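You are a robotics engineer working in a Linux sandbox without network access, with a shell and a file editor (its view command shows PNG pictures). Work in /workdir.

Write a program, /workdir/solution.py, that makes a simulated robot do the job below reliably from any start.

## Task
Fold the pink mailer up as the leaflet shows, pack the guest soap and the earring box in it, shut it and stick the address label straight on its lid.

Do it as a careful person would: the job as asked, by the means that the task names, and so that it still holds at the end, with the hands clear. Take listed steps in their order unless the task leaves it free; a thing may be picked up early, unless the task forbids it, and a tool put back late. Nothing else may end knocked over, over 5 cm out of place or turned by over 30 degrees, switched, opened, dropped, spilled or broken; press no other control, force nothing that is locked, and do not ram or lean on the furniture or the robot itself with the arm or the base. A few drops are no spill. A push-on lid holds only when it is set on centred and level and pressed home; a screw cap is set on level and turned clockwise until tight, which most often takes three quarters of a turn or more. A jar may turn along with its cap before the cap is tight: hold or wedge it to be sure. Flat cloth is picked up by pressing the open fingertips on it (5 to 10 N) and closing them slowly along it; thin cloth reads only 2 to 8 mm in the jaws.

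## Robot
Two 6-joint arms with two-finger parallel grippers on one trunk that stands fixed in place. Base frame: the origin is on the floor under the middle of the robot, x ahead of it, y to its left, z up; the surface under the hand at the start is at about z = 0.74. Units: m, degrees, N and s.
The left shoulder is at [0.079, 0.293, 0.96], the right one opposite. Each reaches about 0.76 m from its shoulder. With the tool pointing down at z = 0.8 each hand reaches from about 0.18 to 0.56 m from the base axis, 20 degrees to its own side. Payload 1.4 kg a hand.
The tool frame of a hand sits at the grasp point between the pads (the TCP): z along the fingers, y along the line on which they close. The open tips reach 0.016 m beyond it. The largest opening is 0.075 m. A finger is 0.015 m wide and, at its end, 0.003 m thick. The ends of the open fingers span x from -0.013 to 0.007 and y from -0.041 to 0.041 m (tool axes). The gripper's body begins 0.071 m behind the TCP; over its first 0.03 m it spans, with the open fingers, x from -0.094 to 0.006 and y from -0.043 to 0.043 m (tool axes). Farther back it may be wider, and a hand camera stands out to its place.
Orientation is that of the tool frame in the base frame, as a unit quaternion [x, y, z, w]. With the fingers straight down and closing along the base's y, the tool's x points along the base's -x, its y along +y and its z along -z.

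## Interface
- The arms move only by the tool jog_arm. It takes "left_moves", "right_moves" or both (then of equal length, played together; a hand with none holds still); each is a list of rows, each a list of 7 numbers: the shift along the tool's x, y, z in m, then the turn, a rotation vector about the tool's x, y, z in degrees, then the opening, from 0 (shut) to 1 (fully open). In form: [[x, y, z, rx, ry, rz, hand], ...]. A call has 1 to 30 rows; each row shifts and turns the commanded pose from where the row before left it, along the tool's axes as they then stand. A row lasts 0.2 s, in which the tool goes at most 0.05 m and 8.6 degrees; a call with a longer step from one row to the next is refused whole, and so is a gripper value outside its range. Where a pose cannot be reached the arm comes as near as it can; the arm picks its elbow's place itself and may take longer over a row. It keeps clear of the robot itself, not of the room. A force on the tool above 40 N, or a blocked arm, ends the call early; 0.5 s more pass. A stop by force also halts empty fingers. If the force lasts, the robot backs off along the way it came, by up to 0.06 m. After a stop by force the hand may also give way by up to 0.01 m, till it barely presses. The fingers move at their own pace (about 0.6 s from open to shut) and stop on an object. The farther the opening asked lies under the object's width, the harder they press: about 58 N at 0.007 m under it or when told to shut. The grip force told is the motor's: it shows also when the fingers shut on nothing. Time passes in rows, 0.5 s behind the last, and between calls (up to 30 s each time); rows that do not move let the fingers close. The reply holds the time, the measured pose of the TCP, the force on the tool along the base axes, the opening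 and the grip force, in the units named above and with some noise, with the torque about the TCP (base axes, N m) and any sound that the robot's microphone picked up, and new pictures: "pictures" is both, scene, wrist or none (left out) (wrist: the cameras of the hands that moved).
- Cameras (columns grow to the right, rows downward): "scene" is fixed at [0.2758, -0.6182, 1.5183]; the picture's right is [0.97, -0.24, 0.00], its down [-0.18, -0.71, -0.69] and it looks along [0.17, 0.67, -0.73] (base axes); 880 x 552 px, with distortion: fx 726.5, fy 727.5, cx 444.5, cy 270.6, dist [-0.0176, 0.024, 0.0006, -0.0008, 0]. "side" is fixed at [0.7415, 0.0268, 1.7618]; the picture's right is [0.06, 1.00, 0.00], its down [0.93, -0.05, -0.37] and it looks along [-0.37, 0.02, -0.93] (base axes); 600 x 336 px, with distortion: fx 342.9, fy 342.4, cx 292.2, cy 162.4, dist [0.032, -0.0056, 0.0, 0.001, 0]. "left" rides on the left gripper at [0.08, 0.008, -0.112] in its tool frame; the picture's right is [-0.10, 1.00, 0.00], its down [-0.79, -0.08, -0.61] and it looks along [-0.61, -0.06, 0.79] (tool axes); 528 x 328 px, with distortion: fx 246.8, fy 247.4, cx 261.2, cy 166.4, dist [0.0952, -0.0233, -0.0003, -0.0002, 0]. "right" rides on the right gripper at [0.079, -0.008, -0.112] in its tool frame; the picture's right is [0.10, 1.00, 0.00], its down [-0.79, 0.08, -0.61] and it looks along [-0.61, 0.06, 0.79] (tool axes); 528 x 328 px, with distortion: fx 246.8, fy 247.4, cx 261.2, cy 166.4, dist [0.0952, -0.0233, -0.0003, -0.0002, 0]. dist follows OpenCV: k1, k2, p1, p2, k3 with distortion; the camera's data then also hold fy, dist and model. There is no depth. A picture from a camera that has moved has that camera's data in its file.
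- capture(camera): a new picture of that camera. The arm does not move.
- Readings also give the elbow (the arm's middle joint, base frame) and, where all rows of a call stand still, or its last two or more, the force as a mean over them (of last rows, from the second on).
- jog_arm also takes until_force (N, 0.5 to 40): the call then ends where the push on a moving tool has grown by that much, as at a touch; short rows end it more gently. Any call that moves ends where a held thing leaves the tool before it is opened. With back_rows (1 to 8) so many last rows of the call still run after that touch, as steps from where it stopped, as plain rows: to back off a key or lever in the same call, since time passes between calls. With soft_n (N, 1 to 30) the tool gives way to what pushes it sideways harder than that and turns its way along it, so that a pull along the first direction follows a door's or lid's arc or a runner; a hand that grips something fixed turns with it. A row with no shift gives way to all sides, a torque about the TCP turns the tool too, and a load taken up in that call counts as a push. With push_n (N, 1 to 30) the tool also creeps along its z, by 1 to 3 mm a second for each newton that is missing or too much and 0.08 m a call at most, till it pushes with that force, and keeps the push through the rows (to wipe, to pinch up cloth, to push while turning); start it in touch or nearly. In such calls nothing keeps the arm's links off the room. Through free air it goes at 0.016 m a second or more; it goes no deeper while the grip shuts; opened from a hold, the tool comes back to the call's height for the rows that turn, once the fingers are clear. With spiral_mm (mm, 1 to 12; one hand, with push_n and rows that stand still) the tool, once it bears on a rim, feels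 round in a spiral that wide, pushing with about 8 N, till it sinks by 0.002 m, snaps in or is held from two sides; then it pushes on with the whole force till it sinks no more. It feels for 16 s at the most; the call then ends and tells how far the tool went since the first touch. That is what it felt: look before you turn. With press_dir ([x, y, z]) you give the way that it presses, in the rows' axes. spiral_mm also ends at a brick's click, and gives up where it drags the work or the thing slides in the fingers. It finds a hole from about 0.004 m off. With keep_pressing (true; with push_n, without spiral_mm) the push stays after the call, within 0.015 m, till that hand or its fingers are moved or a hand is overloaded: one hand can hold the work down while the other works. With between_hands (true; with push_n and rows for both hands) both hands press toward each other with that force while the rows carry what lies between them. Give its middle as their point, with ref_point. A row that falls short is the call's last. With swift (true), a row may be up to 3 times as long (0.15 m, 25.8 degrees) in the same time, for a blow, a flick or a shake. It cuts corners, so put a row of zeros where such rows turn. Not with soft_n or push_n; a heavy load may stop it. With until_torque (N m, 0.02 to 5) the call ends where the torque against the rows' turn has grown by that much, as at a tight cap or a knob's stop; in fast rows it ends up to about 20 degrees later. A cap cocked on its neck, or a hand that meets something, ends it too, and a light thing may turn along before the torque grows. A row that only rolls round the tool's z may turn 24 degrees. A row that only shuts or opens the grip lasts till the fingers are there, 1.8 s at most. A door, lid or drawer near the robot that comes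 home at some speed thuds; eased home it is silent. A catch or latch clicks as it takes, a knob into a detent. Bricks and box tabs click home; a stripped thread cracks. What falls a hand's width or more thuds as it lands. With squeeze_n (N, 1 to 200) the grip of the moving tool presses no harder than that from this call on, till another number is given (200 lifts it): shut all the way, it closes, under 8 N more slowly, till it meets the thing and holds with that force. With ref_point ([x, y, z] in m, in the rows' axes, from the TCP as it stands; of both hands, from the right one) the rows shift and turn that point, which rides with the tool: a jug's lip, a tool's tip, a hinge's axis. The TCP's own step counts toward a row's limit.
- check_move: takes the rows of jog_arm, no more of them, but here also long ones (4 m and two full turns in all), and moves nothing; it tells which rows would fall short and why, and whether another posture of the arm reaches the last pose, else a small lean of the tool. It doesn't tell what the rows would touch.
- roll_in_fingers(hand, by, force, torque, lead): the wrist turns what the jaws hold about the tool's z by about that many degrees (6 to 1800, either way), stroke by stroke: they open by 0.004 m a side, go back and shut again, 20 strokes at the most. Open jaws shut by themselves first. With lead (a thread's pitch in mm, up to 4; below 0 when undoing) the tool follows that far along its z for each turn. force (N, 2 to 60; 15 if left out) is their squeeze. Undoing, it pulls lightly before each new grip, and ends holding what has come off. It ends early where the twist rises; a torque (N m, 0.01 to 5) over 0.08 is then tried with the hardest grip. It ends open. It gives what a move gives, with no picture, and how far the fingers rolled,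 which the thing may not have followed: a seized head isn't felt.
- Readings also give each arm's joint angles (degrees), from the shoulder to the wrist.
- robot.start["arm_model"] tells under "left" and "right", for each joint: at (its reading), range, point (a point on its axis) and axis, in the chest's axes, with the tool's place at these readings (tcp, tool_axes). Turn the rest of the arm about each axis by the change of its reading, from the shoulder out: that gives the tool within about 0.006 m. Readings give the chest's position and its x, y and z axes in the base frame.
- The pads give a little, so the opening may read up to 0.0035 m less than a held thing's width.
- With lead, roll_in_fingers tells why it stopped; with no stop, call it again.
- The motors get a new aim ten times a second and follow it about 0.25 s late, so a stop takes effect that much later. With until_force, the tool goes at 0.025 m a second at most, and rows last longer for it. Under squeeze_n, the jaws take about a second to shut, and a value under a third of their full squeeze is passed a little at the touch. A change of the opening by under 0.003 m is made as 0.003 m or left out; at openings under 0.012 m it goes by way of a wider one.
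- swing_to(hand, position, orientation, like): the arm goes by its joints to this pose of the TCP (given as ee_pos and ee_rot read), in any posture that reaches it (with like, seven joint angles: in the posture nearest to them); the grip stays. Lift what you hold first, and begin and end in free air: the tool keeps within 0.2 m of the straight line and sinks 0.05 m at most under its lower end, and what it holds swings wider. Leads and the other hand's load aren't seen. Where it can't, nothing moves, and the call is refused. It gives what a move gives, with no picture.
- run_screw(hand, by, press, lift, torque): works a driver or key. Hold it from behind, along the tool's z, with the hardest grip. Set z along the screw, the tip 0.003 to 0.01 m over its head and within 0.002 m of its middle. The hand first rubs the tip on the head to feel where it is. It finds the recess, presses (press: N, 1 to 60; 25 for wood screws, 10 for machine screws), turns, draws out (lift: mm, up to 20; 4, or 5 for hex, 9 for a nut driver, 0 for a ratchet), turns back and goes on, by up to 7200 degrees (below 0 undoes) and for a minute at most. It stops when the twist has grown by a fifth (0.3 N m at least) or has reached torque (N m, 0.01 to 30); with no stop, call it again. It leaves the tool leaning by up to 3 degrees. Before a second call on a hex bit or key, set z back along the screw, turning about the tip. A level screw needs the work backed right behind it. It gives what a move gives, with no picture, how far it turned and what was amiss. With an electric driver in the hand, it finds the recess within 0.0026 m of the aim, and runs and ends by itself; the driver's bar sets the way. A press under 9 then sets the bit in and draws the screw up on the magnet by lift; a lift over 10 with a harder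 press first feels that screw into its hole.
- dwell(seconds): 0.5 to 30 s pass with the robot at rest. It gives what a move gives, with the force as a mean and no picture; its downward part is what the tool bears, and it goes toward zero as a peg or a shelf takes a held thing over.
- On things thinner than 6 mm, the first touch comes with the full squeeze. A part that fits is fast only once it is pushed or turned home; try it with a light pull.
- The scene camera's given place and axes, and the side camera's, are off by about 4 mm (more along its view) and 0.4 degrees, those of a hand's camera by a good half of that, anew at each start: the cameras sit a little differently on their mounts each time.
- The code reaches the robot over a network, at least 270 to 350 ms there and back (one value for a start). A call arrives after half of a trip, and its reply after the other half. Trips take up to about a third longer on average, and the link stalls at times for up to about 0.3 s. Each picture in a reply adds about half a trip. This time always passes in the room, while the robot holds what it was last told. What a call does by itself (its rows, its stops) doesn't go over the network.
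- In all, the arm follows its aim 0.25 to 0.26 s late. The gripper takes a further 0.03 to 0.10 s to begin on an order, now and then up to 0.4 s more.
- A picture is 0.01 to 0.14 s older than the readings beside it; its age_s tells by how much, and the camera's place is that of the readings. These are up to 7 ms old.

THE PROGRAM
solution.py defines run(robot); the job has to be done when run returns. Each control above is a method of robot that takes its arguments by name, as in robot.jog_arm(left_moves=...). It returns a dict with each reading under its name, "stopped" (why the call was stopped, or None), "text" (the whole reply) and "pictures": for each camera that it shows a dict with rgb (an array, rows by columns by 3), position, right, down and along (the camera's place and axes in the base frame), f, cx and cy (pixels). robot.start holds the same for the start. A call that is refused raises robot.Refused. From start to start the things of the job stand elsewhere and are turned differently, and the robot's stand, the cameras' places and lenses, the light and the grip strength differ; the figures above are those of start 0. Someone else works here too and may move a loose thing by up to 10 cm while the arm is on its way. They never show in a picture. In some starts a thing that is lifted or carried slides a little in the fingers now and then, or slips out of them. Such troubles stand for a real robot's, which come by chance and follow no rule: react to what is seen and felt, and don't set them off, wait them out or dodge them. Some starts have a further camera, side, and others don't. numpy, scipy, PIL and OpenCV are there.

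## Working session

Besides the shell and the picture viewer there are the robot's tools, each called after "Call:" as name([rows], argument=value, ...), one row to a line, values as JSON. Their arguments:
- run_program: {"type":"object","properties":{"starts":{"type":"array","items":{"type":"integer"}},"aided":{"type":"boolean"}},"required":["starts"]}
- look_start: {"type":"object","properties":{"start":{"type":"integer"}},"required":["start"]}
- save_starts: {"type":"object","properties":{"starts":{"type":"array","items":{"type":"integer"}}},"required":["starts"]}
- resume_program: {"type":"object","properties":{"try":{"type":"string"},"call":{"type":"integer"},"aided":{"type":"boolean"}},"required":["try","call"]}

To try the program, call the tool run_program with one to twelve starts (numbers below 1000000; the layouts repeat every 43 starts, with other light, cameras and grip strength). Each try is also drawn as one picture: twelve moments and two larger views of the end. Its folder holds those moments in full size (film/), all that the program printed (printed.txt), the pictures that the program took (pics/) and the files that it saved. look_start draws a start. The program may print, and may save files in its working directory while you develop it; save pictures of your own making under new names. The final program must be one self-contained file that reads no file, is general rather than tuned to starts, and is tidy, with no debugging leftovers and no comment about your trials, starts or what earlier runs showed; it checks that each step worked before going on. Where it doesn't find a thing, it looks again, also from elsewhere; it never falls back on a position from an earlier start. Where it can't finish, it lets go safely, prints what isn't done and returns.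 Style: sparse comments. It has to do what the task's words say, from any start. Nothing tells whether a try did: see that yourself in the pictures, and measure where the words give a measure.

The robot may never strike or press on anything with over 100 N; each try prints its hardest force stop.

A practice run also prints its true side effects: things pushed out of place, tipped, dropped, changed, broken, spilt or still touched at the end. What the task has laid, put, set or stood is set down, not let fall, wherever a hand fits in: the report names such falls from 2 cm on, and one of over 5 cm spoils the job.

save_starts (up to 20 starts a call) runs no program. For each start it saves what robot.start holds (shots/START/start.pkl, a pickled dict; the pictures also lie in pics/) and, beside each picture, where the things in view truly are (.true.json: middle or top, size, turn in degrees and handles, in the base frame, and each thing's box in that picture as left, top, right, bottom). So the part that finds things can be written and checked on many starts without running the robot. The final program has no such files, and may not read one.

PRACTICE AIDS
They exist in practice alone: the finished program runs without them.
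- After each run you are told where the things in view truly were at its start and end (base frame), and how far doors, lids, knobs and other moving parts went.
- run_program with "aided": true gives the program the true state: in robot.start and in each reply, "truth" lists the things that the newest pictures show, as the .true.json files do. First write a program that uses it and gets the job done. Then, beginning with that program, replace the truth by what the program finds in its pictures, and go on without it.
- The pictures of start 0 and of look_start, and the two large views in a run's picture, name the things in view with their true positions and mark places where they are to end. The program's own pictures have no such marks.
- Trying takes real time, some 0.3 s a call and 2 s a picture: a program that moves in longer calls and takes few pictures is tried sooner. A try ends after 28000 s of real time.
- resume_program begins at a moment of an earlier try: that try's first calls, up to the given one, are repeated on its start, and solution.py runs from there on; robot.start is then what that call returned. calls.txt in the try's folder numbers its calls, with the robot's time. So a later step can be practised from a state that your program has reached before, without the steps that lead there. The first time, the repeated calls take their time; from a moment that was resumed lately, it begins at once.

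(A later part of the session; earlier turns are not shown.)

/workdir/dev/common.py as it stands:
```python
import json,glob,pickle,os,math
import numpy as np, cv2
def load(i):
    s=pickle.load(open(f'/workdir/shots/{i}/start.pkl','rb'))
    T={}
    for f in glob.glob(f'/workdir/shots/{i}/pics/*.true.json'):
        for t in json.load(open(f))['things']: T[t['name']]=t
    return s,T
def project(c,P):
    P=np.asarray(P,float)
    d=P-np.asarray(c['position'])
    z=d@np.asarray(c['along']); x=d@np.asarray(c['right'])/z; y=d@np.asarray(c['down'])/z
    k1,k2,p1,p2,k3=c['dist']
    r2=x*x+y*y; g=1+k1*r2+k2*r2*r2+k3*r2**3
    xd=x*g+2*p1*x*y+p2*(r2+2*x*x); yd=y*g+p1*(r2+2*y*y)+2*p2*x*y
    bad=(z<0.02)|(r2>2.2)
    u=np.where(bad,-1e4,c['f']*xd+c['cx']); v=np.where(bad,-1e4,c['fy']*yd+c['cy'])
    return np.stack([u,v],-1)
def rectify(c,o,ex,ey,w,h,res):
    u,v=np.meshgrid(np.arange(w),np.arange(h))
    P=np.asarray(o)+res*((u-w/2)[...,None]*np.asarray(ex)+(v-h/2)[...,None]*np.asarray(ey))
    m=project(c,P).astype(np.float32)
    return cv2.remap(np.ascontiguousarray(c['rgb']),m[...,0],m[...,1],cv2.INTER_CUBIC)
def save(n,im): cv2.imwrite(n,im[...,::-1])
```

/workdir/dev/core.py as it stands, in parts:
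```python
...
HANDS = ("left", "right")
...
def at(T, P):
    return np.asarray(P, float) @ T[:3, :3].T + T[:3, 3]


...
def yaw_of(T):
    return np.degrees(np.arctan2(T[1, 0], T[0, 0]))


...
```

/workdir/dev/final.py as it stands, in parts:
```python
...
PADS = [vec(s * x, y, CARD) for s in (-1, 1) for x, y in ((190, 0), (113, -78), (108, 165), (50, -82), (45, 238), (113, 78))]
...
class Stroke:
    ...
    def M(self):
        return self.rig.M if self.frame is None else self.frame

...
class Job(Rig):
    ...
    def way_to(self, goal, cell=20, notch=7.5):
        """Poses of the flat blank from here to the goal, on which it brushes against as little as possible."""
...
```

```bash
cd /workdir; cat dev/harness.py | head -120; python3 dev/show.py 063_start216 | tail -22 | cut -c1-250
```

```text
"dev only: logging proxy, offline stand-in, clearance model"
import sys,os,time,pickle,glob,traceback; sys.path.insert(0,'/workdir/dev')
from core import *
import common
np.set_printoptions(suppress=True,precision=1,linewidth=220)
AB={'front wall':'front','back wall':'back','lid':'lid','tuck flap':'tuck'}
for h in HANDS:
    for a,b in (('front ear','front ear'),('back ear','back ear'),('lid wing','wing'),('outer wall','wall'),('wall top','top'),('inner wall','inner')): AB[f'{h} {a}']=f'{h} {b}'
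short=lambda n:(''.join(w[0] for w in n.split()).upper()+('g' if 'wing' in n else '')) if ' ' in n else n[0].upper()
def startno():
    m=re.search(r'start(\d+)',os.getcwd()); return int(m.group(1)) if m else 20
def truth_of(r):
    A={};M=None;O={}
    for t in r.get('truth') or []:
        n=t['name']
        if n=='pink mailer': M=t
        elif n.startswith('pink mailer ') and 'now' in t: A[AB.get(n[12:],n[12:])]=t['now']
        else: O[n]=t
    return M,A,O
def capsules(arm,q,gap):
    T,P,ax=arm.chain(q); C=[]; g=gap/2
    t=lambda *p:at(T,p)
    for s in (1,-1):
        C+=[('tip',t(-1,s*(g+2),12),t(-8,s*(g+4),-12),4),('finger',t(-8,s*(g+5),-15),t(-15,s*(g+10),-62),13),('finger',t(-18,s*(g+4),-15),t(-62,s*(g+8),-66),10)]
        C+=[('body',t(-16,s*24,-93),t(-72,s*24,-93),24)]
    C+=[('cam',t(80,0,-112),t(88,0,-124),20),('stalk',t(0,0,-125),t(80,0,-122),8),('motor',t(-43,0,-115),P[5],33),('j5',P[5],P[4],36),('j4',P[4],P[3],38),('fore',P[3],P[2],36),('upper',P[2],P[1],40)]
    return C
def segd(a,b,c,d):
    s=np.linspace(0,1,12)[:,None]; P=a+(b-a)*s; e=d-c; u=np.clip((P-c)@e/(e@e+1e-9),0,1); return np.linalg.norm(P-c-u[:,None]*e,axis=1).min()
def clearance(arms,q,gap):
    L,R=[capsules(arms[h],q[h],gap[h]) for h in HANDS]
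    A,B=[np.array([[c[1],c[2]] for c in C]) for C in (L,R)]; ra,rb=[np.array([c[3] for c in C]) for C in (L,R)]
    P=A[:,None,:1]+(A[:,None,1:]-A[:,None,:1])*np.linspace(0,1,12)[:,None]; c=B[None,:,:1]; e=B[None,:,1:]-c
    u=np.clip(((P-c)*e).sum(-1,keepdims=True)/((e*e).sum(-1,keepdims=True)+1e-9),0,1); D=np.linalg.norm(P-c-u*e,axis=-1).min(-1)-ra[:,None]-rb
    lk=np.array([c[0] in('j4','j5','fore','motor') for c in L]); D=D-10*(lk[:,None]&lk)
    i,k=np.unravel_index(D.argmin(),D.shape); best=(round(D[i,k]),L[i][0],R[k][0])
    for h in HANDS: best=min(best,(round(arms[h].room(q[h]))+25,h,'BASE'))
    return best
def room_gap(arms,q,gap,j):
    best=(999,'','')
    if getattr(j,'feeder',None) is None or any(f.name=='take_label' for f in traceback.extract_stack()): return best
    for h in HANDS:
        for n,a,b,r in capsules(arms[h],q[h],gap[h]):
            if h=='left' and n in('upper','fore'): continue
            P=a+(b-a)*np.linspace(0,1,8)[:,None]; Fp=at(inv(j.feeder),P); L=at(inv(j.leaflet),P)
            d=np.linalg.norm(np.maximum(abs(Fp-(0,41,0))-(60,68,75),0),axis=1).min()-r
            best=min(best,(round(d)+12,h+n,'FEEDER'))
            d=np.linalg.norm(np.maximum(np.c_[abs(L[:,0])-200,(0.35*L[:,2]-L[:,1])/1.06,L[:,2]-290],0),axis=1).min()-r
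            best=min(best,(round(d)+12,h+n,'LEAF'))
    return best
class Proxy:
    def __init__(s,robot,n0=0):
        s.rb=robot; s.start=robot.start; s.Refused=robot.Refused; s.n=n0; s.log=[]; s.f=open('log.txt','w'); s.job=None; s.t0=time.time(); s.M=None; s.A={}; s.O=truth_of(robot.start)[2]; s.seen={}; s.last=robot.start; s.states={}; s.fresh={}; s.force=False; s.sights=[]
        s.log.append(dict(robot.start,n=n0,tag='start',M=None))
    def say(s,*a): print(*a,file=s.f,flush=True)
    def __getattr__(s,name):
        def call(**k):
            s.snap()
            strip=s.force and name=='jog_arm' and k.get('pictures')=='none'
            if strip: k['pictures']='wrist'
            r=getattr(s.rb,name)(**k); s.n+=1
            if name!='capture': s.fresh={}
            s.fresh.update({t['name']:t for t in r.get('truth') or []})
            s.note(name,r,k); r=dict(r); r['pictures']={} if strip else dict(r.get('pictures') or {}); return r
        return call
    def snap(s):
        j=s.job
        if j is not None:
            try: s.states[s.n]=pickle.dumps({k:v for k,v in j.__dict__.items() if k not in('robot','reply')})
            except Exception as e: pass
    def note(s,name,r,k):
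        st=[f for f in traceback.extract_stack() if not f.filename.endswith('harness.py') and f.name not in('play','move','<module>','run','<lambda>','view','_run_code','_run_module_code','run_path','_run_module_as_main')]
        tag=f'{st[-1].name}:{st[-1].lineno}' if st else ''
        if 'left_ee_pos' in r: s.last=r
        M,A,O=truth_of(r); s.A.update(A); j=s.job; out=[f"{s.n} {s.last['clock']:.0f}s {tag}"]; Mj=getattr(j,'M',None)
        if j is not None and Mj is not None and name!='capture':
            keep=j.reply; j.reply=s.last
            for h in HANDS:
                if h+'_moves' in k or name!='jog_arm':
                    out.append(f"{h[0]}{at(inv(Mj)@j.tool(h),TIP)} F{np.round(Mj[:3,:3].T@np.array(s.last[h+'_contact_force'])).astype(int)} w{j.width(h):.1f}")
            j.reply=keep
        if M is not None and Mj is not None:
            d=inv(Mj)@flat_pose(1000*M['centre'][0],1000*M['centre'][1],M['yaw']); out.append(f"M({d[0,3]:.0f},{d[1,3]:.0f},{yaw_of(d):.0f}"+(f",t{M['tilt']})" if M['tilt'] else ')'))
        s.O.update(O)
        for n,t in O.items():
            if n in('guest soap','earring box','address label','label feeder') and Mj is not None:
                d=inv(Mj)@getattr(j,'bias',np.eye(4))@pose(1000*np.array(t['centre']),rot(Z*t['yaw'])); w=f"{n.split()[-1]}({d[0,3]:.0f},{d[1,3]:.0f},{d[2,3]:.0f},{yaw_of(d):.0f},t{t['tilt']})"
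                key=(tuple(np.round(t['centre'],3)),round(t['yaw']),t['tilt'])
                if s.seen.setdefault(n,key)!=key: out.append(w); s.seen[n]=key
        out.append(' '.join(f"{short(n)}={v:.0f}" for n,v in sorted(A.items())))
        if r.get('stopped'): out.append('STOP '+r['stopped'][11:75])
        for key,v in r.items():
            if 'reach' in key or 'heard' in key or 'sound' in key or 'hits' in key or 'microphone' in key: out.append(f'!! {key[:22]}: {str(v)[:150]}')
        s.say(*out); s.log.append(dict({**s.last,'pictures':{}},**r,n=s.n,tag=tag,M=Mj,wall=time.time()-s.t0,kw=k,A=dict(s.A)))
    def close(s):
        s.snap(); s.say('wall',round(time.time()-s.t0)); pickle.dump(s.log,open('log.pkl','wb')); pickle.dump(s.states,open('states.pkl','wb')); pickle.dump(s.sights,open('sights.pkl','wb'))
def runjob(robot,cls,script,resume=None):
    p=Proxy(robot,resume[1] if resume else 0)
    if resume:
        j=cls.__new__(cls); j.__dict__.update(pickle.loads(pickle.load(open(f'/workdir/runs/{resume[0]}/states.pkl','rb'))[resume[1]])); j.robot=p; j.reply=robot.start
        if 'left_ee_pos' not in j.reply: j.reply=p.last=[e for e in pickle.load(open(f'/workdir/runs/{resume[0]}/log.pkl','rb')) if e['n']==resume[1]][0]
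    else: j=cls(p)
    p.job=j
    if isinstance(robot,Fake): robot.proxy=p
    try: script(j)
    except Exception:
        p.say(traceback.format_exc()[-900:])
        if isinstance(robot,Fake): traceback.print_exc()
    p.close()
class Fake:
    "arms follow the rows exactly; reports reach and arm-arm clearance"
    class Refused(Exception): pass
    worst=(999,); warn=24
    def __init__(s,start,resume=None):
        st,T=common.load(start%43); s.start=dict(st); s.pics=st['pictures']; rig=Rig(s); s.arms=rig.arms; s.T=dict(rig.aim); s.n=0
        if resume:
            s.start=dict([e for e in pickle.load(open(f'/workdir/runs/{resume[0]}/log.pkl','rb')) if e['n']==resume[1]][0]); s.n=resume[1]
            S=pickle.loads(pickle.load(open(f'/workdir/runs/{resume[0]}/states.pkl','rb'))[resume[1]]); s.T=dict(S['aim']); s.arms=S['arms']
        s.r={k:v for k,v in s.start.items() if k.startswith(HANDS) and 'reach' not in k}; s.r.update(clock=0,pictures={},stopped=None); s.trace=[]
    def jog_arm(s,**k):
TROUBLE the blank is out of reach ['bring_blank:1129']
22 52s retreat:299 M(5,2,-3)  | seeF 0.90 0.0s [-1 -1  0]
TROUBLE the blank is out of reach ['bring_blank:1129']
23 54s retreat:299 M(6,2,-3)  | seeF 0.89 0.0s [-1 -1  0]
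TROUBLE the blank is out of reach ['bring_blank:1129']
24 56s retreat:299 M(5,2,-3)  | seeF 0.89 0.0s [-1 -1  0]
TROUBLE the blank is out of reach ['bring_blank:1129']
25 58s retreat:299 M(5,2,-3)  | seeF 0.90 0.0s [-1 -1  0]
TROUBLE the blank is out of reach ['bring_blank:1129']
26 60s retreat:299 M(6,2,-3)  | seeF 0.89 0.0s [-1 -1  0]
TROUBLE the blank is out of reach ['bring_blank:1129']
27 62s retreat:299 M(6,2,-3)  | seeF 0.91 0.0s [-1 -1  0]
TROUBLE the blank is out of reach ['bring_blank:1129']
28 63s retreat:299 M(6,2,-3)  | seeF 0.89 0.0s [-1 -1  0]
TROUBLE the blank is out of reach ['bring_blank:1129']
29 65s retreat:299 M(5,2,-3)  | seeF 0.89 0.0s [-1 -1  0]
TROUBLE the blank is out of reach ['bring_blank:1129']
30 67s retreat:299 M(5,2,-3)  | seeF 0.89 0.0s [-1 -1  0]
TROUBLE bring blank failed: the blank is out of reach ['arrange:1227', 'until:1198']
## FAILED arrange
31 69s retreat:299 M(6,2,-3) 
wall 57
```

```bash
cd /workdir; python3 dev/show.py 063_start223 | sed -n 1,200p | grep -vE "TROUBLE" | cut -c1-230 | sed 's/soap([^)]*) //; s/box([^)]*) //' | sed -n 14,80p
```

```text
12 31s seek:1179 l[420 -363 201] F[0 8 -3] w0 M(-6,-18,0)  | find box 0.13 [-345 -150   10]
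13 32s seek:1178 l[420 -364 202] F[1 4 -1] w0 M(-6,-18,0) 
14 34s seek:1179 l[432 -122 199] F[-1 -4 1] w0 M(-6,-18,0)  | find box 0.52 [ 146 -279  -42]
15 36s seek:1178 l[432 -121 198] F[-1 -4 1] w0 M(-6,-18,0) 
16 38s seek:1179 l[462 -241 202] F[-1 5 -2] w0 M(-6,-18,0)  | find box 0.26 [ 117 -401   -1]
17 39s seek:1178 l[462 -241 202] F[-1 5 -2] w0 M(-6,-18,0) 
18 42s seek:1179 l[206 -285 199] F[4 7 -3] w0 M(-6,-18,0)  | find box 0.47 [ -22 -486  -35]
19 43s seek:1178 l[206 -285 199] F[4 7 -2] w0 M(-6,-18,0) 
20 45s seek:1179 l[412 -285 194] F[-1 -7 2] w0 M(-6,-18,0)  | find box 0.45 [  81 -426   44]
21 46s seek:1178 l[412 -286 194] F[0 -7 2] w0 M(-6,-18,0) 
22 49s seek:1179 l[182 -125 196] F[-3 -3 0] w0 M(-6,-18,0)  | find box 0.48 [ -14 -485  -34] | find label 0.80 [-6 12 -3]
23 52s retreat:299 M(-6,-18,0)  | seeF 0.90 0.0s [1 0 0]
## prepare 52s [326.3 -44.5] 111 187.0 [636.5 -96.3]
24 56s take:911 l[174 -173 43] F[1 3 1] w75 M(-7,-18,0)  | find soap 0.79 [ 1 -3  0]
25 57s take:911 l[178 -162 40] F[-1 0 -1] w75 M(-7,-18,0)  | find soap 0.83 [1 0 0]
26 59s take:923 l[176 -164 7] F[1 2 2] w75 M(-7,-18,0) 
27 64s take:925 l[176 -165 6] F[0 0 2] w45 M(-7,-18,0) 
28 66s bear:934 l[177 -163 32] F[1 0 -3] w45 M(-7,-18,0) 
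29 69s bear:934 l[321 -197 7] F[1 0 2] w45 M(-7,-18,0) 
30 72s put:942 l[319 -196 6] F[0 -2 0] w54 M(-7,-18,0) 
31 73s park:962 l[320 -197 49] F[0 0 -2] w54 M(-7,-18,0) 
32 77s retreat:299 M(-7,-18,0)  | seeF 0.91 0.0s [1 0 0]
33 81s slide:1070 l[110 -73 4] F[-2 0 10] w0 r[-181 3 3] F[-1 -2 9] w0 M(-7,-18,0) 
34 84s slide:1084 l[103 -77 3] F[-4 -4 13] w0 r[-184 1 2] F[2 8 11] w0 M(-15,-15,-5) 
35 86s watch:249 l[103 -76 4] F[-4 -4 10] w0 r[-188 -9 2] F[3 7 8] w0 M(-22,-13,-6)  | see 0.88 0.0s [3 1 1]
36 88s slide:1092 l[115 -66 16] F[-2 -1 -4] w0 r[-182 -27 12] F[-2 -1 -2] w0 M(-16,-14,-1) 
37 91s retreat:299 l[166 -122 167] F[-3 -2 3] w0 r[-109 175 161] F[-3 -2 0] w0 M(-16,-14,-1)  | seeF 0.91 0.0s [ 1 -2  0]
38 96s slide:1070 l[112 -72 4] F[2 1 12] w0 r[-184 1 1] F[3 5 9] w0 M(-14,-12,0) 
39 97s watch:249 l[105 -79 3] F[-2 -6 14] w0 r[-187 -6 2] F[-2 -1 10] w0 M(-21,-16,-3)  | see 0.86 0.0s [2 1 0]
40 100s slide:1092 l[112 -71 17] F[-3 0 -2] w0 r[-184 -11 13] F[-2 -2 -3] w0 M(-16,-14,-0) 
41 103s retreat:299 l[158 -133 165] F[-3 0 2] w0 r[-104 179 164] F[-3 -3 1] w0 M(-16,-14,-0)  | seeF 0.91 0.0s [ 0 -2  0]
42 107s slide:1070 l[114 -72 4] F[2 0 14] w0 r[-183 -3 1] F[0 -1 10] w0 M(-14,-11,0) 
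43 109s watch:249 l[109 -77 4] F[-2 -3 10] w0 r[-186 -3 1] F[3 9 10] w0 M(-20,-12,-2)  | see 0.82 0.0s [2 0 0]
44 112s slide:1092 l[114 -72 18] F[-1 0 -2] w0 r[-185 -9 11] F[0 0 -3] w0 M(-18,-11,0) 
45 115s retreat:299 l[143 -146 166] F[-3 -1 1] w0 r[-82 191 162] F[-2 -1 0] w0 M(-18,-11,0)  | seeF 0.90 0.0s [ 0 -1  0]
46 119s slide:1070 l[114 -72 4] F[3 -1 14] w0 r[-184 -1 1] F[-2 -2 11] w0 M(-15,-10,1) 
47 121s watch:249 l[109 -78 4] F[-2 -4 10] w0 r[-186 -4 1] F[3 8 9] w0 M(-21,-11,-2)  | see 0.81 0.0s [2 0 1]
48 124s slide:1092 l[113 -75 17] F[1 0 -2] w0 r[-185 -7 12] F[-1 0 -3] w0 M(-18,-10,-1) 
49 127s retreat:299 l[137 -155 166] F[-3 0 1] w0 r[-70 194 162] F[-3 -2 1] w0 M(-18,-10,-1)  | seeF 0.93 0.0s [ 0 -3  0]
50 129s retreat:299 l[135 -155 168] F[4 2 -2] w0 r[-71 194 162] F[3 2 -2] w0 M(-16,-8,-0)  | seeF 0.92 0.0s [ 0 -2  0]
51 131s retreat:299 l[135 -155 168] F[-1 0 1] w0 r[-71 194 162] F[-2 0 0] w0 M(-16,-8,-0)  | seeF 0.93 0.0s [ 0 -2  0]
52 133s retreat:299 l[135 -154 168] F[1 0 0] w0 r[-70 193 162] F[-3 -1 0] w0 M(-17,-8,-0)  | seeF 0.93 0.0s [ 1 -2  0]
53 135s retreat:299 l[135 -154 168] F[1 0 0] w0 r[-70 193 162] F[-2 -1 1] w0 M(-17,-8,-0)  | seeF 0.93 0.0s [ 1 -2  0]
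54 137s retreat:299 l[135 -154 168] F[1 0 0] w0 r[-70 193 162] F[-2 -1 1] w0 M(-17,-8,-0)  | seeF 0.93 0.0s [ 1 -2  0]
55 139s retreat:299 l[135 -154 168] F[0 -1 1] w0 r[-70 193 162] F[-2 -1 1] w0 M(-17,-8,-0)  | seeF 0.93 0.0s [ 1 -2  1]
## FAILED arrange
56 141s retreat:299 l[134 -155 168] F[-2 0 0] w0 r[-70 194 162] F[0 0 -1] w0 M(-17,-8,-0)  | seeF 0.93 0.0s [ 0 -2  0]
57 143s retreat:299 l[135 -154 168] F[1 -1 0] w0 r[-71 193 162] F[0 0 0] w0 M(-16,-8,-0)  | seeF 0.93 0.0s [ 0 -2  0]
58 144s retreat:299 l[135 -153 168] F[0 0 1] w0 r[-71 193 162] F[0 -1 0] w0 M(-16,-9,-0)  | seeF 0.92 0.0s [ 0 -2  0]
59 146s retreat:299 l[135 -153 168] F[1 0 0] w0 r[-71 193 162] F[0 0 0] w0 M(-16,-9,-0)  | seeF 0.93 0.0s [ 0 -2  0]
60 148s retreat:299 l[135 -153 168] F[0 0 0] w0 r[-71 193 162] F[0 0 0] w0 M(-16,-8,-0)  | seeF 0.93 0.0s [ 0 -2  0]
61 150s retreat:299 l[135 -153 168] F[0 -1 0] w0 r[-71 193 162] F[0 0 0] w0 M(-16,-8,-0)  | seeF 0.93 0.0s [ 0 -2  0]
62 152s retreat:299 l[135 -153 168] F[-1 0 0] w0 r[-71 193 163] F[0 0 0] w0 M(-16,-8,-0)  | seeF 0.93 0.0s [ 0 -2  0]
63 154s retreat:299 l[135 -154 168] F[1 0 0] w0 r[-71 193 163] F[0 0 0] w0 M(-16,-8,-0)  | seeF 0.92 0.0s [ 0 -2  0]
64 156s retreat:299 l[135 -155 168] F[3 1 -1] w0 r[-71 193 163] F[0 0 0] w0 M(-16,-8,-0)  | seeF 0.93 0.0s [ 0 -3  0]
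65 158s retreat:299 l[134 -155 168] F[3 1 -1] w0 r[-70 193 163] F[-2 0 1] w0 M(-16,-7,-0)  | seeF 0.93 0.0s [ 1 -3  1]
66 160s retreat:299 l[134 -155 168] F[-2 1 1] w0 r[-70 192 163] F[-2 0 2] w0 M(-17,-7,-0)  | seeF 0.93 0.0s [ 1 -3  0]
## FAILED arrange
67 162s retreat:299 l[134 -155 168] F[-2 0 1] w0 r[-69 192 163] F[-2 0 2] w0 M(-17,-8,-0) 
wall 145
```

```bash
cd /workdir; python3 dev/show.py 063_start223 | cut -c1-260 | sed -n 1,16p; ls runs/063_start223/pics | head -40
```

```text
== 063_start223

1 2s calibrate:212 l[160 -54 171] F[1 0 1] w75 r[-155 67 170] F[1 -3 0] w75 M(5,-3,0) 
2 6s calibrate:212 l[130 -141 110] F[-1 1 0] w75 r[-198 -19 113] F[1 0 2] w75 M(-3,-13,0) 
3 10s calibrate:212 l[133 14 110] F[-3 -3 -1] w75 r[-96 103 108] F[-1 -4 0] w75 M(-4,-15,0) 
4 14s calibrate:212 l[148 -86 101] F[1 -1 2] w75 r[-177 40 99] F[-1 0 2] w75 M(-6,-14,-0)  | calibrated True bias [ 6.4 17.9  0.4 -0.3] [ 0.6  0.2  0.3  4.2  2.  -0. ] [-0.1  0.5  0.1  4.2 -0.1 -0.5]
5 18s survey:1146 l[317 -86 239] F[0 0 -3] w0 r[-210 114 239] F[2 3 -3] w0 M(-6,-18,0) 
6 20s survey:1146 l[285 -163 240] F[0 -2 1] w0 r[-235 34 238] F[-1 -4 2] w0 M(-6,-18,0)  | find soap 0.73 [-10  -2   5] | find box 0.70 [4 0 1]
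7 22s seek:1178 l[285 -164 240] F[-1 -2 1] w0 M(-6,-18,0) 
8 24s seek:1179 l[309 -68 203] F[-1 -4 1] w0 M(-6,-18,0)  | find box 0.65 [ 4 -2  0]
9 25s seek:1178 l[309 -67 202] F[0 0 0] w0 M(-6,-18,0) 
10 27s seek:1179 l[328 -202 201] F[1 5 -2] w0 M(-6,-18,0)  | find box 0.59 [  71 -374  -40]
11 28s seek:1178 l[328 -202 201] F[0 2 -1] w0 M(-6,-18,0) 
12 31s seek:1179 l[420 -363 201] F[0 8 -3] w0 M(-6,-18,0)  | find box 0.13 [-345 -150   10]
13 32s seek:1178 l[420 -364 202] F[1 4 -1] w0 M(-6,-18,0) 
14 34s seek:1179 l[432 -122 199] F[-1 -4 1] w0 M(-6,-18,0)  | find box 0.52 [ 146 -279  -42]
000_left.json
000_left.png
000_right.json
000_right.png
000_scene.json
000_scene.png
000_side.json
000_side.png
001_left.json
001_left.png
001_right.json
001_right.png
002_left.json
002_left.png
002_right.json
002_right.png
004_left.json
004_left.png
004_right.json
004_right.png
005_left.json
005_left.png
005_right.json
005_right.png
007_left.json
007_left.png
007_right.json
007_right.png
007_scene.json
007_scene.png
008_left.json
008_left.png
008_right.json
008_right.png
008_scene.json
008_scene.png
010_left.json
010_left.png
012_left.json
012_left.png
```

```bash
cd /workdir; sed -n 150,420p dev/core.py | grep -n "" | sed -n 1,10p >/dev/null; grep -n "^def \|^class \|    def " dev/core.py | head -90; cat dev/pics.py
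```

```text
22:class Trouble(Exception):
26:class Unreachable(Trouble):
30:class Blocked(Trouble):
34:def vec(*v):
38:def unit(v):
42:def sin(a):
46:def cos(a):
50:def wrap(a, period=360.0):
54:def rot(v):
58:def rotvec(R):
62:def pose(p=(0, 0, 0), R=None):
70:def inv(T):
74:def at(T, P):
78:def about(point, v):
83:def nudge(x):
87:def offset(T):
91:def blend(A, B, s):
96:def flat_pose(x, y, yaw):
100:def yaw_of(T):
104:def climb(score, P, steps, turn):
116:def carried(T):
127:def make_panels():
128:    def mirrored(half):
131:    def strip(a, b, ya, yb):
159:def panel_poses(angles):
167:def panel_rim(shape, step=4.0, trim=3.0):
176:def blank_outline():
182:def make_atlas():
189:def lineage(name):
203:def panel_frames(M, angles):
207:def eyes(frames):
213:def depths(frames, panels, rays):
222:def first_hit(frames, rays):
238:class View:
241:    def __init__(self, picture, tint=CARD_TINT):
256:    def colour(self, kind):
273:    def marks(self, kind):
278:    def covered(self, corners):
282:    def pixels(self, P):
293:    def project(self, P):
296:    def sample(self, image, u):
299:    def from_above(self, image, grid):
303:    def edges(self, T, rim, reach, image, shown):
321:    def fit(self, T, rim, reaches, spread, fingers=False):
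339:def trial_angles(name):
345:class Sight:
348:    def __init__(self, view, spread):
360:    def covered(self, frames):
363:    def edges(self, frames, reach):
401:class Tracker:
404:    def __init__(self, sights, M, angles, loose):
412:    def frames(self):
415:    def hinges(self, frames):
419:    def refine(self, reaches):
452:    def score(self, M, angles, edges=True):
461:    def search(self, starts):
466:    def rethink(self, name):
477:    def follow(self, unsure):
490:def finger_rim():
505:class Arm:
509:    def __init__(self, model, chest):
519:    def chain(self, q):
527:    def forward(self, q):
530:    def guess(self, T):
537:    def solve(self, T, near=None):
549:    def joints_for(self, T, near=None, margin=0.5):
556:    def joints_near(self, T, near, tip):
558:        def miss(q):
571:    def room(self, q):
578:    def hull(self, q):
586:    def strain(self, q, force, tip, moment):
591:    def truly(self, q, reading):
595:class Calibration:
598:    def __init__(self, arms):
603:    def new_place(self, M, spread):
607:    def add_fingers(self, hand, view, reading):
614:    def add(self, hand, q, given, T, info):
620:    def solve(self):
662:def table_grid(centre, half, cell, height):
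668:def rectangle(x, y):
672:def evidence(view, kind, grid, height=0):
678:def match(seen, grid, shapes, yaws, border=20):
697:def find_block(views, kind, size, base, centre, half, yaws=range(0, 180, 10)):
707:    def overlap(P):
717:def table_edge(views):
725:def match_blank(view, grid, yaws):
731:def facing(point, body):
738:def leaning(*tilts):
743:def placed(M, p, R, tip=TIP):
747:class Rig:
"pics.py RUN n:cam n:cam ... [s=scale] [w=cols]"
import sys,pickle,numpy as np,cv2
L={e['n']:e for e in pickle.load(open(f'/workdir/runs/{sys.argv[1]}/log.pkl','rb'))}; o=dict(a.split('=') for a in sys.argv[2:] if '=' in a); sc=float(o.get('s',1)); ims=[]
for a in sys.argv[2:]:
    if '=' in a: continue
    n,c=a.split(':'); c={'l':'left','r':'right','s':'scene','d':'side'}[c]; p=L[int(n)]['pictures'].get(c)
    im=np.zeros((328,528,3),np.uint8) if p is None else np.ascontiguousarray(p['rgb']); im=cv2.resize(im,(int(528*sc),int(328*sc)),interpolation=cv2.INTER_CUBIC if sc>1 else cv2.INTER_AREA); cv2.putText(im,a,(4,14),0,.5,(255,255,0),1); ims.append(im)
W=int(o.get('w',3)); ims+=[ims[0]*0]*(-len(ims)%W); cv2.imwrite('/workdir/out/a.png',np.vstack([np.hstack(ims[i:i+W]) for i in range(0,len(ims),W)])[...,::-1])
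```

```bash
cd /workdir; python3 dev/pics.py 063_start223 5:l 6:l 8:l 10:l 14:l 22:l; sed -n 238,302p dev/core.py; sed -n 660,690p dev/core.py
```

```text
class View:
    """A picture, with its colours taken relative to the flat card's (tint)."""

    def __init__(self, picture, tint=CARD_TINT):
        self.rgb = np.ascontiguousarray(picture["rgb"])
        axes = np.stack([picture["right"], picture["down"], picture["along"]], 1)
        self.T = pose(1000 * np.asarray(picture["position"]), Rotation.from_matrix(axes).as_matrix())
        self.focal = vec(picture["f"], picture.get("fy", picture["f"]))
        self.centre = vec(picture["cx"], picture["cy"])
        self.dist = list(picture.get("dist", [0.0] * 5))
        self.log = np.log(cv2.GaussianBlur(self.rgb.astype(np.float32), (0, 0), 0.7) + 12) - np.float32(tint)
        self.light, green, blue = cv2.split(self.log)
        self.red, self.pink = self.light - green, blue - green
        self.magenta = self.red + 0.55 * self.pink + 0.15
        self.card = np.where(self.rgb[..., 0] > 247, np.maximum(self.magenta, self.pink + 0.12), self.magenta)
        self.shown = np.clip(np.maximum((self.light + 0.85) / 0.2, self.card / 0.05 - 0.6), 0, 1) * (self.rgb[..., 1] < 244)
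        self.heeded = np.ones(self.shown.shape, np.float32)

    def colour(self, kind):
        """A picture that is above zero where it shows that kind of thing."""
        if kind == "card":
            return self.card
        if kind == "wood":
            return np.minimum(0.09 - abs(self.red + 0.12), -0.23 - self.pink)
        white = np.minimum(self.pink + 0.19, self.red + 0.42)
        if kind == "paper":
            return np.minimum(white, self.light + 0.75)
        if kind == "earring box":
            image = np.minimum(-0.33 - self.magenta, self.pink + 0.27)
        elif kind == "guest soap":
            image = np.minimum(np.maximum(-0.455 - self.pink, -0.245 - self.magenta), -0.22 - self.pink)
        else:
            image = np.minimum(np.minimum(white, -0.06 - self.magenta), self.light + 0.45)
        return cv2.morphologyEx(image, cv2.MORPH_CLOSE, np.ones((7, 7), np.uint8))

    def marks(self, kind):
        """+1 on that kind of thing, -1 on anything else, 0 where it is too dark or bright to tell."""
        feeder = (kind == "label") & (self.pink - self.red > 0.26) & (self.light < -0.3)
        return np.where(self.colour(kind) > 0, 1, -np.maximum(self.shown, feeder)).astype(np.float32) * self.heeded

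    def covered(self, corners):
        """1 inside the picture of a convex shape, 0 round it."""
        return cv2.fillConvexPoly(np.zeros_like(self.heeded), self.project(corners).astype(np.int32), 1)

    def pixels(self, P):
        """Projects points given in the camera's frame."""
        z = np.maximum(P[..., 2], 1e-3)
        x, y = P[..., 0] / z, P[..., 1] / z
        k1, k2, p1, p2, k3 = self.dist
        r2 = np.minimum(x * x + y * y, 2.2)
        g = 1 + r2 * (k1 + r2 * (k2 + r2 * k3))
        u = np.stack([x * g + 2 * p1 * x * y + p2 * (r2 + 2 * x * x),
                      y * g + 2 * p2 * x * y + p1 * (r2 + 2 * y * y)], -1)
        return np.clip(u * self.focal + self.centre, -1e4, 1e4)

    def project(self, P):
        return self.pixels(at(inv(self.T), P))

    def sample(self, image, u):
        return map_coordinates(image, [u[..., 1], u[..., 0]], order=1, cval=np.nan)

    def from_above(self, image, grid):
        u = self.project(grid).astype(np.float32)
        return cv2.remap(image, u[..., 0], u[..., 1], cv2.INTER_LINEAR, borderValue=(np.nan,) * 4)



def table_grid(centre, half, cell, height):
    x = np.arange(-half, half + cell / 2, cell)
    gx, gy = np.meshgrid(centre[0] + x, centre[1] + x)
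    return np.stack([gx, gy, np.full_like(gx, TABLE + height)], -1)


def rectangle(x, y):
    return [(-x, -y), (x, -y), (x, y), (-x, y)]


def evidence(view, kind, grid, height=0):
    """Per cell of the grid, whether a block of that kind and height stands there."""
    marks = view.marks(kind)
    return np.min([np.nan_to_num(view.from_above(marks, grid + z * Z)) for z in {0, height}], 0)


def match(seen, grid, shapes, yaws, border=20):
    """The best score and pose of the shapes on a map of evidence."""
    cell = grid[0, 1, 0] - grid[0, 0, 0]
    half = int((max(np.linalg.norm(shape, axis=1).max() for shape in shapes) + border) / cell) + 1
    padded = np.pad(seen, half).astype(np.float32)
    best = (-np.inf,)
    for yaw in yaws:
        mask = np.zeros((2 * half + 1,) * 2, np.uint8)
        R = rot((0, 0, yaw))[:2, :2]
        for shape in shapes:
            cv2.fillPoly(mask, [np.round(16 * (np.array(shape) @ R.T / cell + half)).astype(np.int32)], 1, shift=4)
        ring = cv2.dilate(mask, np.ones((int(2 * border / cell) | 1,) * 2, np.uint8))
        score = cv2.matchTemplate(padded, 2.0 * mask.astype(np.float32) - ring, cv2.TM_CCORR) / ring.sum()
```

View /workdir/out/a.png

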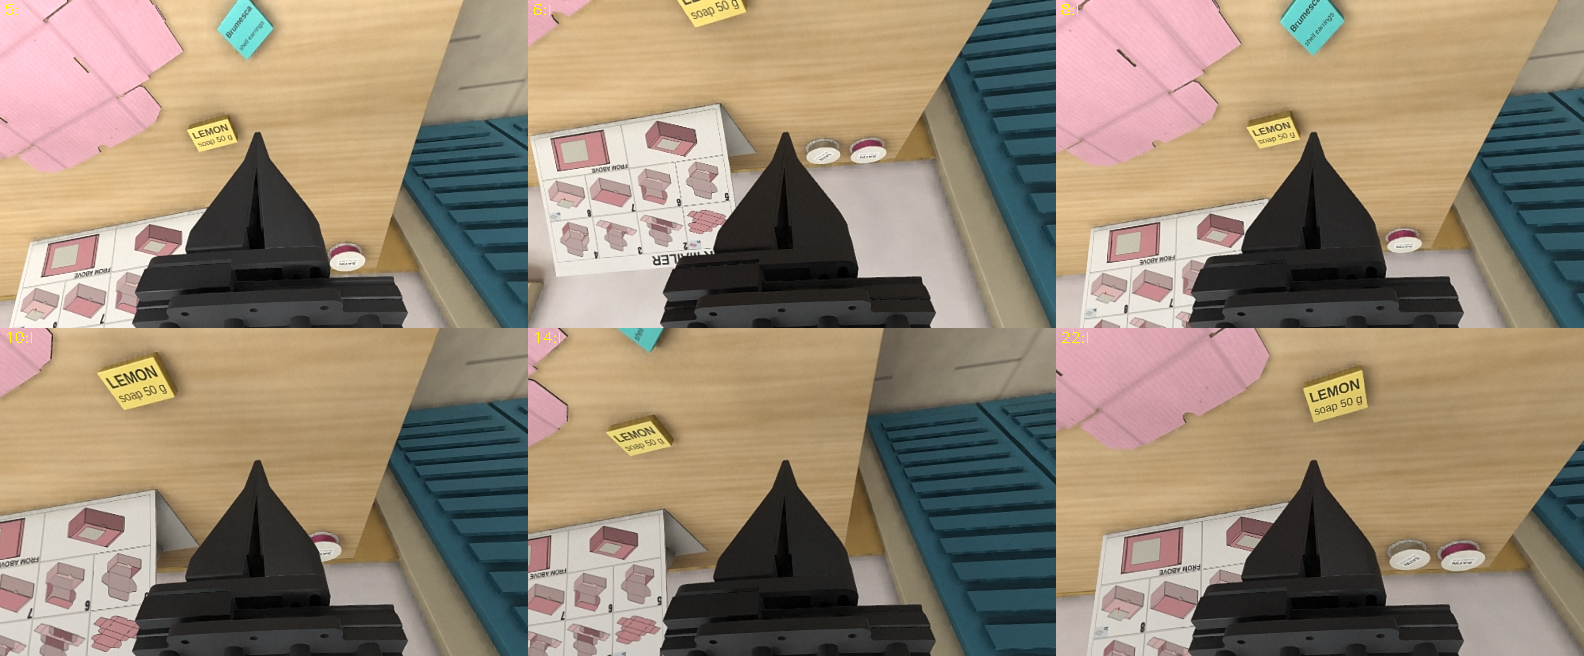

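```bash
cd /workdir; cat > /tmp/st.py <<'E'
import sys; sys.path.insert(0,'/workdir/dev')
from first import *
def load(run,n):
    L={e['n']:e for e in pickle.load(open(f'/workdir/runs/{run}/log.pkl','rb'))}
    j=Job.__new__(Job); j.__dict__.update(pickle.loads(pickle.load(open(f'/workdir/runs/{run}/states.pkl','rb'))[n])); j.reply=L[n]; j.robot=None
    return j
E
cat > /tmp/lg.py <<'E'
exec(open('/tmp/st.py').read())
for run,n in (('063_start216',12),('063_start223',33),('063_start223',38),('063_start223',52)):
    j=load(run,n); print(run,n,'M',j.M[:2,3],round(yaw_of(j.M)),'work',j.work[:2,3],'feeder',j.feeder[:2,3],round(yaw_of(j.feeder)),'edge',j.edge)
    way=j.way_to(j.work); print([(int(M[0,3]),int(M[1,3]),int(yaw_of(M))) for M in way])
    if n in (12,52):
      for p in PADS:
        t=at(j.M,p); print(p[:2],t[:2],[int(np.linalg.norm((t-j.arms[h].points[0])[:2])) for h in HANDS])
print(j.arms['left'].points[0])
E
python3 /tmp/lg.py; sed -n 125,182p dev/core.py; sed -n 503,594p dev/core.py
```

```text
063_start216 12 M [283.6 -11. ] -99 work [355.  60.] feeder [ 375.7 -332.7] -126 edge 177.0
[(283, -11, -99), (299, 4, -98), (316, 21, -96), (335, 40, -93), (355, 60, -90)]
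[-190.    0.] [313.8 176.6] [282, 540]
[-113.  -78.] [224.6 112.9] [249, 444]
[-108.  165.] [463.7  69.4] [464, 547]
[-50. -82.] [210.6  51.4] [290, 382]
[-45. 238.] [525.8  -4.4] [556, 551]
[-113.   78.] [378.6  88.2] [382, 502]
[190.   0.] [ 253.5 -198.6] [534, 218]
[113. -78.] [ 188.7 -110.2] [429, 229]
[108. 165.] [ 429.4 -143.8] [577, 401]
[ 50. -82.] [194.7 -47.4] [372, 286]
[ 45. 238.] [511.5 -93.2] [598, 496]
[113.  78.] [ 342.7 -135. ] [518, 327]
063_start223 33 M [338.6 -40.8] 127 work [345. -40.] feeder [ 263.4 -424.5] -121 edge 187.0
[(338, -40, 127), (335, -40, 134), (331, -40, 142), (327, -40, 149), (325, -40, 157), (325, -40, 165), (325, -40, 172), (325, -40, 180), (325, -40, -172), (325, -40, -165), (325, -40, -157), (325, -40, -149), (325, -40, -142), (325, -40, -135), (325, -40, -127), (325, -40, -120), (325, -40, -112), (328, -40, -105), (335, -40, -97), (345, -40, -90)]
063_start223 38 M [332.5 -40.8] 143 work [345. -40.] feeder [ 263.4 -424.5] -121 edge 187.0
[(332, -40, 143), (328, -40, 150), (326, -40, 157), (325, -40, 165), (325, -40, 172), (325, -40, 180), (325, -40, -172), (325, -40, -165), (325, -40, -157), (325, -40, -149), (325, -40, -142), (325, -40, -135), (325, -40, -127), (325, -40, -120), (325, -40, -112), (328, -40, -105), (335, -40, -97), (345, -40, -90)]
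063_start223 52 M [337.6 -38.2] 149 work [345. -40.] feeder [ 263.4 -424.5] -121 edge 187.0
[(337, -38, 149), (331, -39, 157), (327, -39, 164), (325, -39, 172), (325, -40, 180), (325, -40, -172), (325, -40, -165), (325, -40, -157), (325, -40, -149), (325, -40, -142), (325, -40, -135), (325, -40, -127), (325, -40, -120), (325, -40, -112), (328, -40, -105), (335, -40, -97), (345, -40, -90)]
[-190.    0.] [ 500.8 -135.5] [619, 470]
[-113.  -78.] [474.6 -29.1] [528, 495]
[-108.  165.] [ 345.9 -235.2] [606, 292]
[-50. -82.] [422.6   6.6] [466, 474]
[-45. 238.] [ 254.4 -265.7] [597, 197]
[-113.   78.] [ 394.7 -163.1] [571, 361]
[190.   0.] [174.5  59.1] [266, 376]
[113. -78.] [280.5  86.7] [306, 445]
[108. 165.] [ 160.4 -124.6] [436, 202]
[ 50. -82.] [336.7  57.8] [367, 452]
[ 45. 238.] [ 177.1 -219.5] [532, 141]
[113.  78.] [200.6 -47.3] [374, 289]
[ 60.4 299.9 919.3]
# ---------------------------------------------------------------- the blank

def make_panels():
    def mirrored(half):
        return half + [(-x, y) for x, y in half[::-1] if x]

    def strip(a, b, ya, yb):
        return [(a, -ya), (b, -yb), (b, yb), (a, ya)]

    panels = {
        "base": (None, (0, 51.5), -X, strip(-93.3, 93.3, 51.5, 51.5)),
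        "front": ("base", (0, -51.5), -X, mirrored(
            [(0, -102), (7, -105), (10, -112), (90, -112), (90, -51.5)])),
        "back": (None, (0, 51.5), X, mirrored([(90, 51.5), (90, 112.4)])),
        "lid": ("back", (0, 112.4), X, mirrored([(82.1, 112.4), (82.1, 212.1)])),
        "tuck": ("lid", (0, 212.1), X, mirrored([(79, 212.1), (79, 250), (74, 262), (62, 267)])),
    }
    ear = [(90, 54), (135, 54), (139, 58), (139, 94), (114, 109), (90, 110)]
    wing = [(82.1, 113), (100, 118), (120, 133), (135, 158), (135, 188), (82.1, 205)]
    for hand, s in SIDE.items():
        for name, parent, x, shape in (
                ("front ear", "front", 90, [(a, -b) for a, b in ear[::-1]]),
                ("back ear", "back", 90, ear),
                ("wing", "lid", 82.1, wing),
                ("wall", "base", 93.3, strip(93.3, 154.3, 52, 52)),
                ("top", hand + " wall", 154.3, strip(154.3, 161.1, 50, 50)),
                ("inner", hand + " top", 161.1, strip(161.1, 221, 48, 46))):
            panels[f"{hand} {name}"] = (parent, (s * x, 0), -s * Y, [(s * a, b) for a, b in shape[::s]])
    return panels


PANELS = make_panels()


def panel_poses(angles):
    """Each panel's pose. The angles of base and back wall count from the table, the others from their parent."""
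    T = {}
    for name, (parent, point, axis, _) in PANELS.items():
        T[name] = T.get(parent, np.eye(4)) @ about(vec(*point, CARD / 2), axis * angles.get(name, 0.0))
    return T


def panel_rim(shape, step=4.0, trim=3.0):
    P = np.c_[shape, np.full(len(shape), CARD)]
    rim = []
    for a, b in zip(P, np.roll(P, -1, 0)):
        t = unit(b - a)
        rim += [(a + t * s, t, np.cross(t, Z)) for s in np.arange(trim, np.linalg.norm(b - a) - trim + 1, step)]
    return np.array(rim)


def blank_outline():
    shapes = [np.array(panel[3], np.float32) for panel in PANELS.values()]
    free = lambda p: all(cv2.pointPolygonTest(shape, tuple(p[:2]), False) < 0 for shape in shapes)
    return np.array([point for panel in PANELS.values() for point in panel_rim(panel[3]) if free(point[0] + 5 * point[2])])


def make_atlas():
# ---------------------------------------------------------------- arms

class Arm:
    JOINTS = [0, 1, 3, 4, 5, 6]
    STIFFNESS = vec(270, 400, 300, 17, 14, 9)

    def __init__(self, model, chest):
        pick = lambda key: np.array(model[key], float)[self.JOINTS]
        self.home, self.limits = pick("at"), pick("range")
        self.points = at(chest, 1000 * pick("point"))
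        self.axes = np.array([chest[:3, :3] @ unit(a) for a in pick("axis")])
        axes = Rotation.from_matrix(np.array(model["tool_axes"]).T).as_matrix()
        self.tool = chest @ pose(1000 * np.array(model["tcp"]), axes)
        self.error = np.zeros(6)
        self.mount = np.eye(4)

    def chain(self, q):
        T, points, axes = np.eye(4), [], []
        for p, a, turn in zip(self.points, self.axes, q - self.home):
            points.append(at(T, p))
            axes.append(T[:3, :3] @ a)
            T = T @ about(p, a * turn)
        return T @ self.tool, np.array(points), np.array(axes)

    def forward(self, q):
        return self.chain(q)[0]

    def guess(self, T):
        wrist = at(T, (-43, 0, -167))[:2] - self.points[0, :2]
        heading = np.degrees(np.arctan2(wrist[1], wrist[0]))
        roll = wrap(np.degrees(np.arctan2(-T[1, 0], -T[0, 0])) - heading)
        sense = np.sign(self.axes[0, 2])
        return vec(sense * heading, 35, 80, 50, 90, -sense * np.clip(roll, -110, 110))

    def solve(self, T, near=None):
        for q in ([] if near is None else [near]) + [self.guess(T)]:
            for _ in range(30):
                C, points, axes = self.chain(q)
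                e = np.r_[T[:3, 3] - C[:3, 3], 3 * rotvec(T[:3, :3] @ C[:3, :3].T)]
                if e @ e < 0.003:
                    return q
                J = np.c_[np.radians(np.cross(axes, C[:3, 3] - points)), 3 * axes].T
                dq = np.linalg.solve(J.T @ J + 0.002 * np.eye(6), J.T @ e)
                q = np.clip(q + dq * min(1, 25 / abs(dq).max()), self.limits[:, 0] - 6, self.limits[:, 1] + 6)
        raise Unreachable("a pose is out of reach")

    def joints_for(self, T, near=None, margin=0.5):
        """The joint readings at which the tool truly is at T."""
        q = self.solve(T, near) - self.error
        if (q < self.limits[:, 0] + margin).any() or (q > self.limits[:, 1] - margin).any():
            raise Unreachable("a pose lies beyond a joint's range")
        return q

    def joints_near(self, T, near, tip):
        """As joints_for, but where that fails the tool may turn a little about its tip."""
        def miss(q):
            C = self.forward(q + self.error)
            return np.r_[at(C, tip) - at(T, tip), 0.3 * rotvec(C[:3, :3] @ T[:3, :3].T)]

        try:
            return self.joints_for(T, near)
        except Unreachable:
            low, high = self.limits[:, 0] + (1, 1, 20, 1, 1, 1), self.limits[:, 1] - 1
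            fit = least_squares(miss, np.clip(near, low, high), bounds=(low, high), max_nfev=25)
            if np.linalg.norm(fit.fun) > 4.5:
                raise
            return fit.x

    def room(self, q):
        """How far the wrist, the gripper and its camera stay from the robot's own base."""
        T, points, _ = self.chain(q)
        parts = np.r_[points[3:], at(T, [(88, 0, -124), (-72, 24, -93), (-72, -24, -93)])]
        beyond = np.maximum(parts[:, [0, 2]] - (180, 863), 0)
        return (np.linalg.norm(beyond, axis=1) - (38, 36, 33, 20, 24, 24)).min()

    def hull(self, q):
        """Balls (centres, radii) that cover the hand and the forearm."""
        T, points, _ = self.chain(q)
        hand = np.array([(-1, 0, 12, 6), (-12, 0, -20, 18), (-18, 0, -55, 28), (-55, 0, -60, 24), (88, 0, -124, 20),
                         (40, 0, -124, 10), (-43, 0, -120, 33), *((x, y, -93, 24) for x in (-16, -72) for y in (-24, 24))])
        links = [a + s * (b - a) for a, b in zip(points[2:], points[3:]) for s in (0.25, 0.5, 0.75, 1)]
        return np.r_[at(T, hand[:, :3]), links], np.r_[hand[:, 3], [37] * len(links)]

    def strain(self, q, force, tip, moment):
        """How far the soft joints' aim has to lead for the tool's tip to exert that force and moment."""
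        T, points, axes = self.chain(q + self.error)
        return np.degrees((np.cross(axes, at(T, tip) - points) @ force / 1000 + axes @ moment) / self.STIFFNESS)

    def truly(self, q, reading):
        return self.forward(q + self.error) @ inv(self.forward(q)) @ reading
```

```bash
cd /workdir; awk 'NR>=150' runs/062_start218/calls.txt | cut -c1-150 | head -130; ls runs/062_start218/film runs/062_start218/pics | tail -100 | tr '\n' ' '
```

```text
150 470.1 s jog_arm
151 472.3 s jog_arm
152 472.8 s capture
153 476.1 s jog_arm
154 478.3 s jog_arm
155 478.9 s capture
156 482.1 s jog_arm
157 484.5 s jog_arm
158 485.0 s capture
159 487.2 s jog_arm
160 487.8 s capture
161 489.6 s jog_arm
162 490.0 s capture
163 495.6 s jog_arm
164 499.7 s jog_arm
165 502.8 s jog_arm
166 505.1 s jog_arm
167 505.6 s capture
168 508.7 s jog_arm
169 510.5 s jog_arm
170 512.6 s jog_arm
171 514.7 s jog_arm
172 516.6 s jog_arm
173 518.2 s jog_arm
174 520.7 s jog_arm
175 523.4 s jog_arm
176 525.2 s jog_arm
177 527.3 s jog_arm
178 529.4 s jog_arm
179 531.3 s jog_arm
180 533.1 s jog_arm
181 536.0 s jog_arm
182 539.2 s jog_arm
183 541.1 s jog_arm
184 543.2 s jog_arm
185 545.2 s jog_arm
186 547.2 s jog_arm
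187 548.8 s jog_arm
188 551.3 s jog_arm
189 554.1 s jog_arm
190 555.9 s jog_arm
191 557.9 s jog_arm
192 560.0 s jog_arm
193 561.8 s jog_arm
194 563.5 s jog_arm
195 566.2 s jog_arm
196 568.9 s jog_arm
197 570.8 s jog_arm
198 572.8 s jog_arm
199 574.9 s jog_arm
200 576.8 s jog_arm
201 579.6 s jog_arm
202 579.9 s capture
203 580.4 s capture
204 584.1 s jog_arm
205 588.1 s jog_arm
206 592.4 s jog_arm
207 594.9 s jog_arm
208 595.5 s capture
209 598.4 s jog_arm
210 600.3 s jog_arm
211 602.3 s jog_arm
212 604.4 s jog_arm
213 606.3 s jog_arm
214 608.8 s jog_arm
215 611.4 s jog_arm
216 613.2 s jog_arm
217 615.3 s jog_arm
218 617.5 s jog_arm
219 619.3 s jog_arm
220 621.9 s jog_arm
221 624.6 s jog_arm
222 626.4 s jog_arm
223 628.5 s jog_arm
224 630.7 s jog_arm
225 632.5 s jog_arm
226 635.4 s jog_arm
227 638.9 s jog_arm
228 640.7 s jog_arm
229 642.7 s jog_arm
230 644.8 s jog_arm
231 646.6 s jog_arm
232 649.4 s jog_arm
233 652.6 s jog_arm
234 654.5 s jog_arm
235 656.5 s jog_arm
236 658.6 s jog_arm
237 660.5 s jog_arm
238 663.7 s jog_arm
239 666.4 s jog_arm
240 668.2 s jog_arm
241 670.2 s jog_arm
242 672.3 s jog_arm
243 674.1 s jog_arm
244 676.7 s jog_arm
245 679.4 s jog_arm
246 681.2 s jog_arm
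247 683.3 s jog_arm
248 685.3 s jog_arm
249 687.2 s jog_arm
250 687.5 s capture
251 688.0 s capture
252 692.6 s jog_arm
253 696.7 s jog_arm
254 701.9 s jog_arm
255 709.6 s jog_arm
256 712.3 s jog_arm
257 714.1 s jog_arm
258 716.1 s jog_arm
259 718.2 s jog_arm
260 720.1 s jog_arm
261 721.5 s jog_arm
262 722.0 s capture
263 727.2 s jog_arm
264 730.9 s jog_arm
265 734.3 s jog_arm
266 736.5 s jog_arm
267 737.0 s capture
268 739.9 s jog_arm
269 741.8 s jog_arm
270 744.3 s jog_arm
271 746.3 s jog_arm
272 748.2 s jog_arm
273 750.8 s jog_arm
274 753.5 s jog_arm
275 755.3 s jog_arm
276 757.3 s jog_arm
277 759.3 s jog_arm
278 761.2 s jog_arm
279 763.6 s jog_arm
201_left.json 201_left.png 202_right.json 202_right.png 203_left.json 203_left.png 207_left.json 207_left.png 208_right.json 208_right.png 246_left.json 246_left.png 247_right.json 247_right.png 251_right.json 251_right.png 252_left.json 252_left.png 297_left.json 297_left.png 298_right.json 298_right.png 301_left.json 301_left.png 301_right.json 301_right.png 309_right.json 309_right.png 310_left.json 310_left.png 314_left.json 314_left.png 315_right.json 315_right.png 360_left.json 360_left.png 361_right.json 361_right.png 364_left.json 364_left.png 364_right.json 364_right.png 366_left.json 366_left.png 367_right.json 367_right.png 369_left.json 369_left.png 370_right.json 370_right.png 372_left.json 372_left.png 374_right.json 374_right.png 376_left.json 376_left.png 377_right.json 377_right.png 378_left.json 378_left.png 378_right.json 378_right.png 379_left.json 379_left.png 379_right.json 379_right.png 382_left.json 382_left.png 383_right.json 383_right.png 385_left.json 385_left.png 386_right.json 386_right.png 387_scene.json 387_scene.png 388_left.json 388_left.png 388_right.json 388_right.png 390_left.json 390_left.png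 391_right.json 391_right.png 392_scene.json 392_scene.png 393_left.json 393_left.png 393_right.json 393_right.png 395_left.json 395_left.png 396_right.json 396_right.png 397_scene.json 397_scene.png 398_left.json 398_left.png 398_right.json 398_right.png 
```

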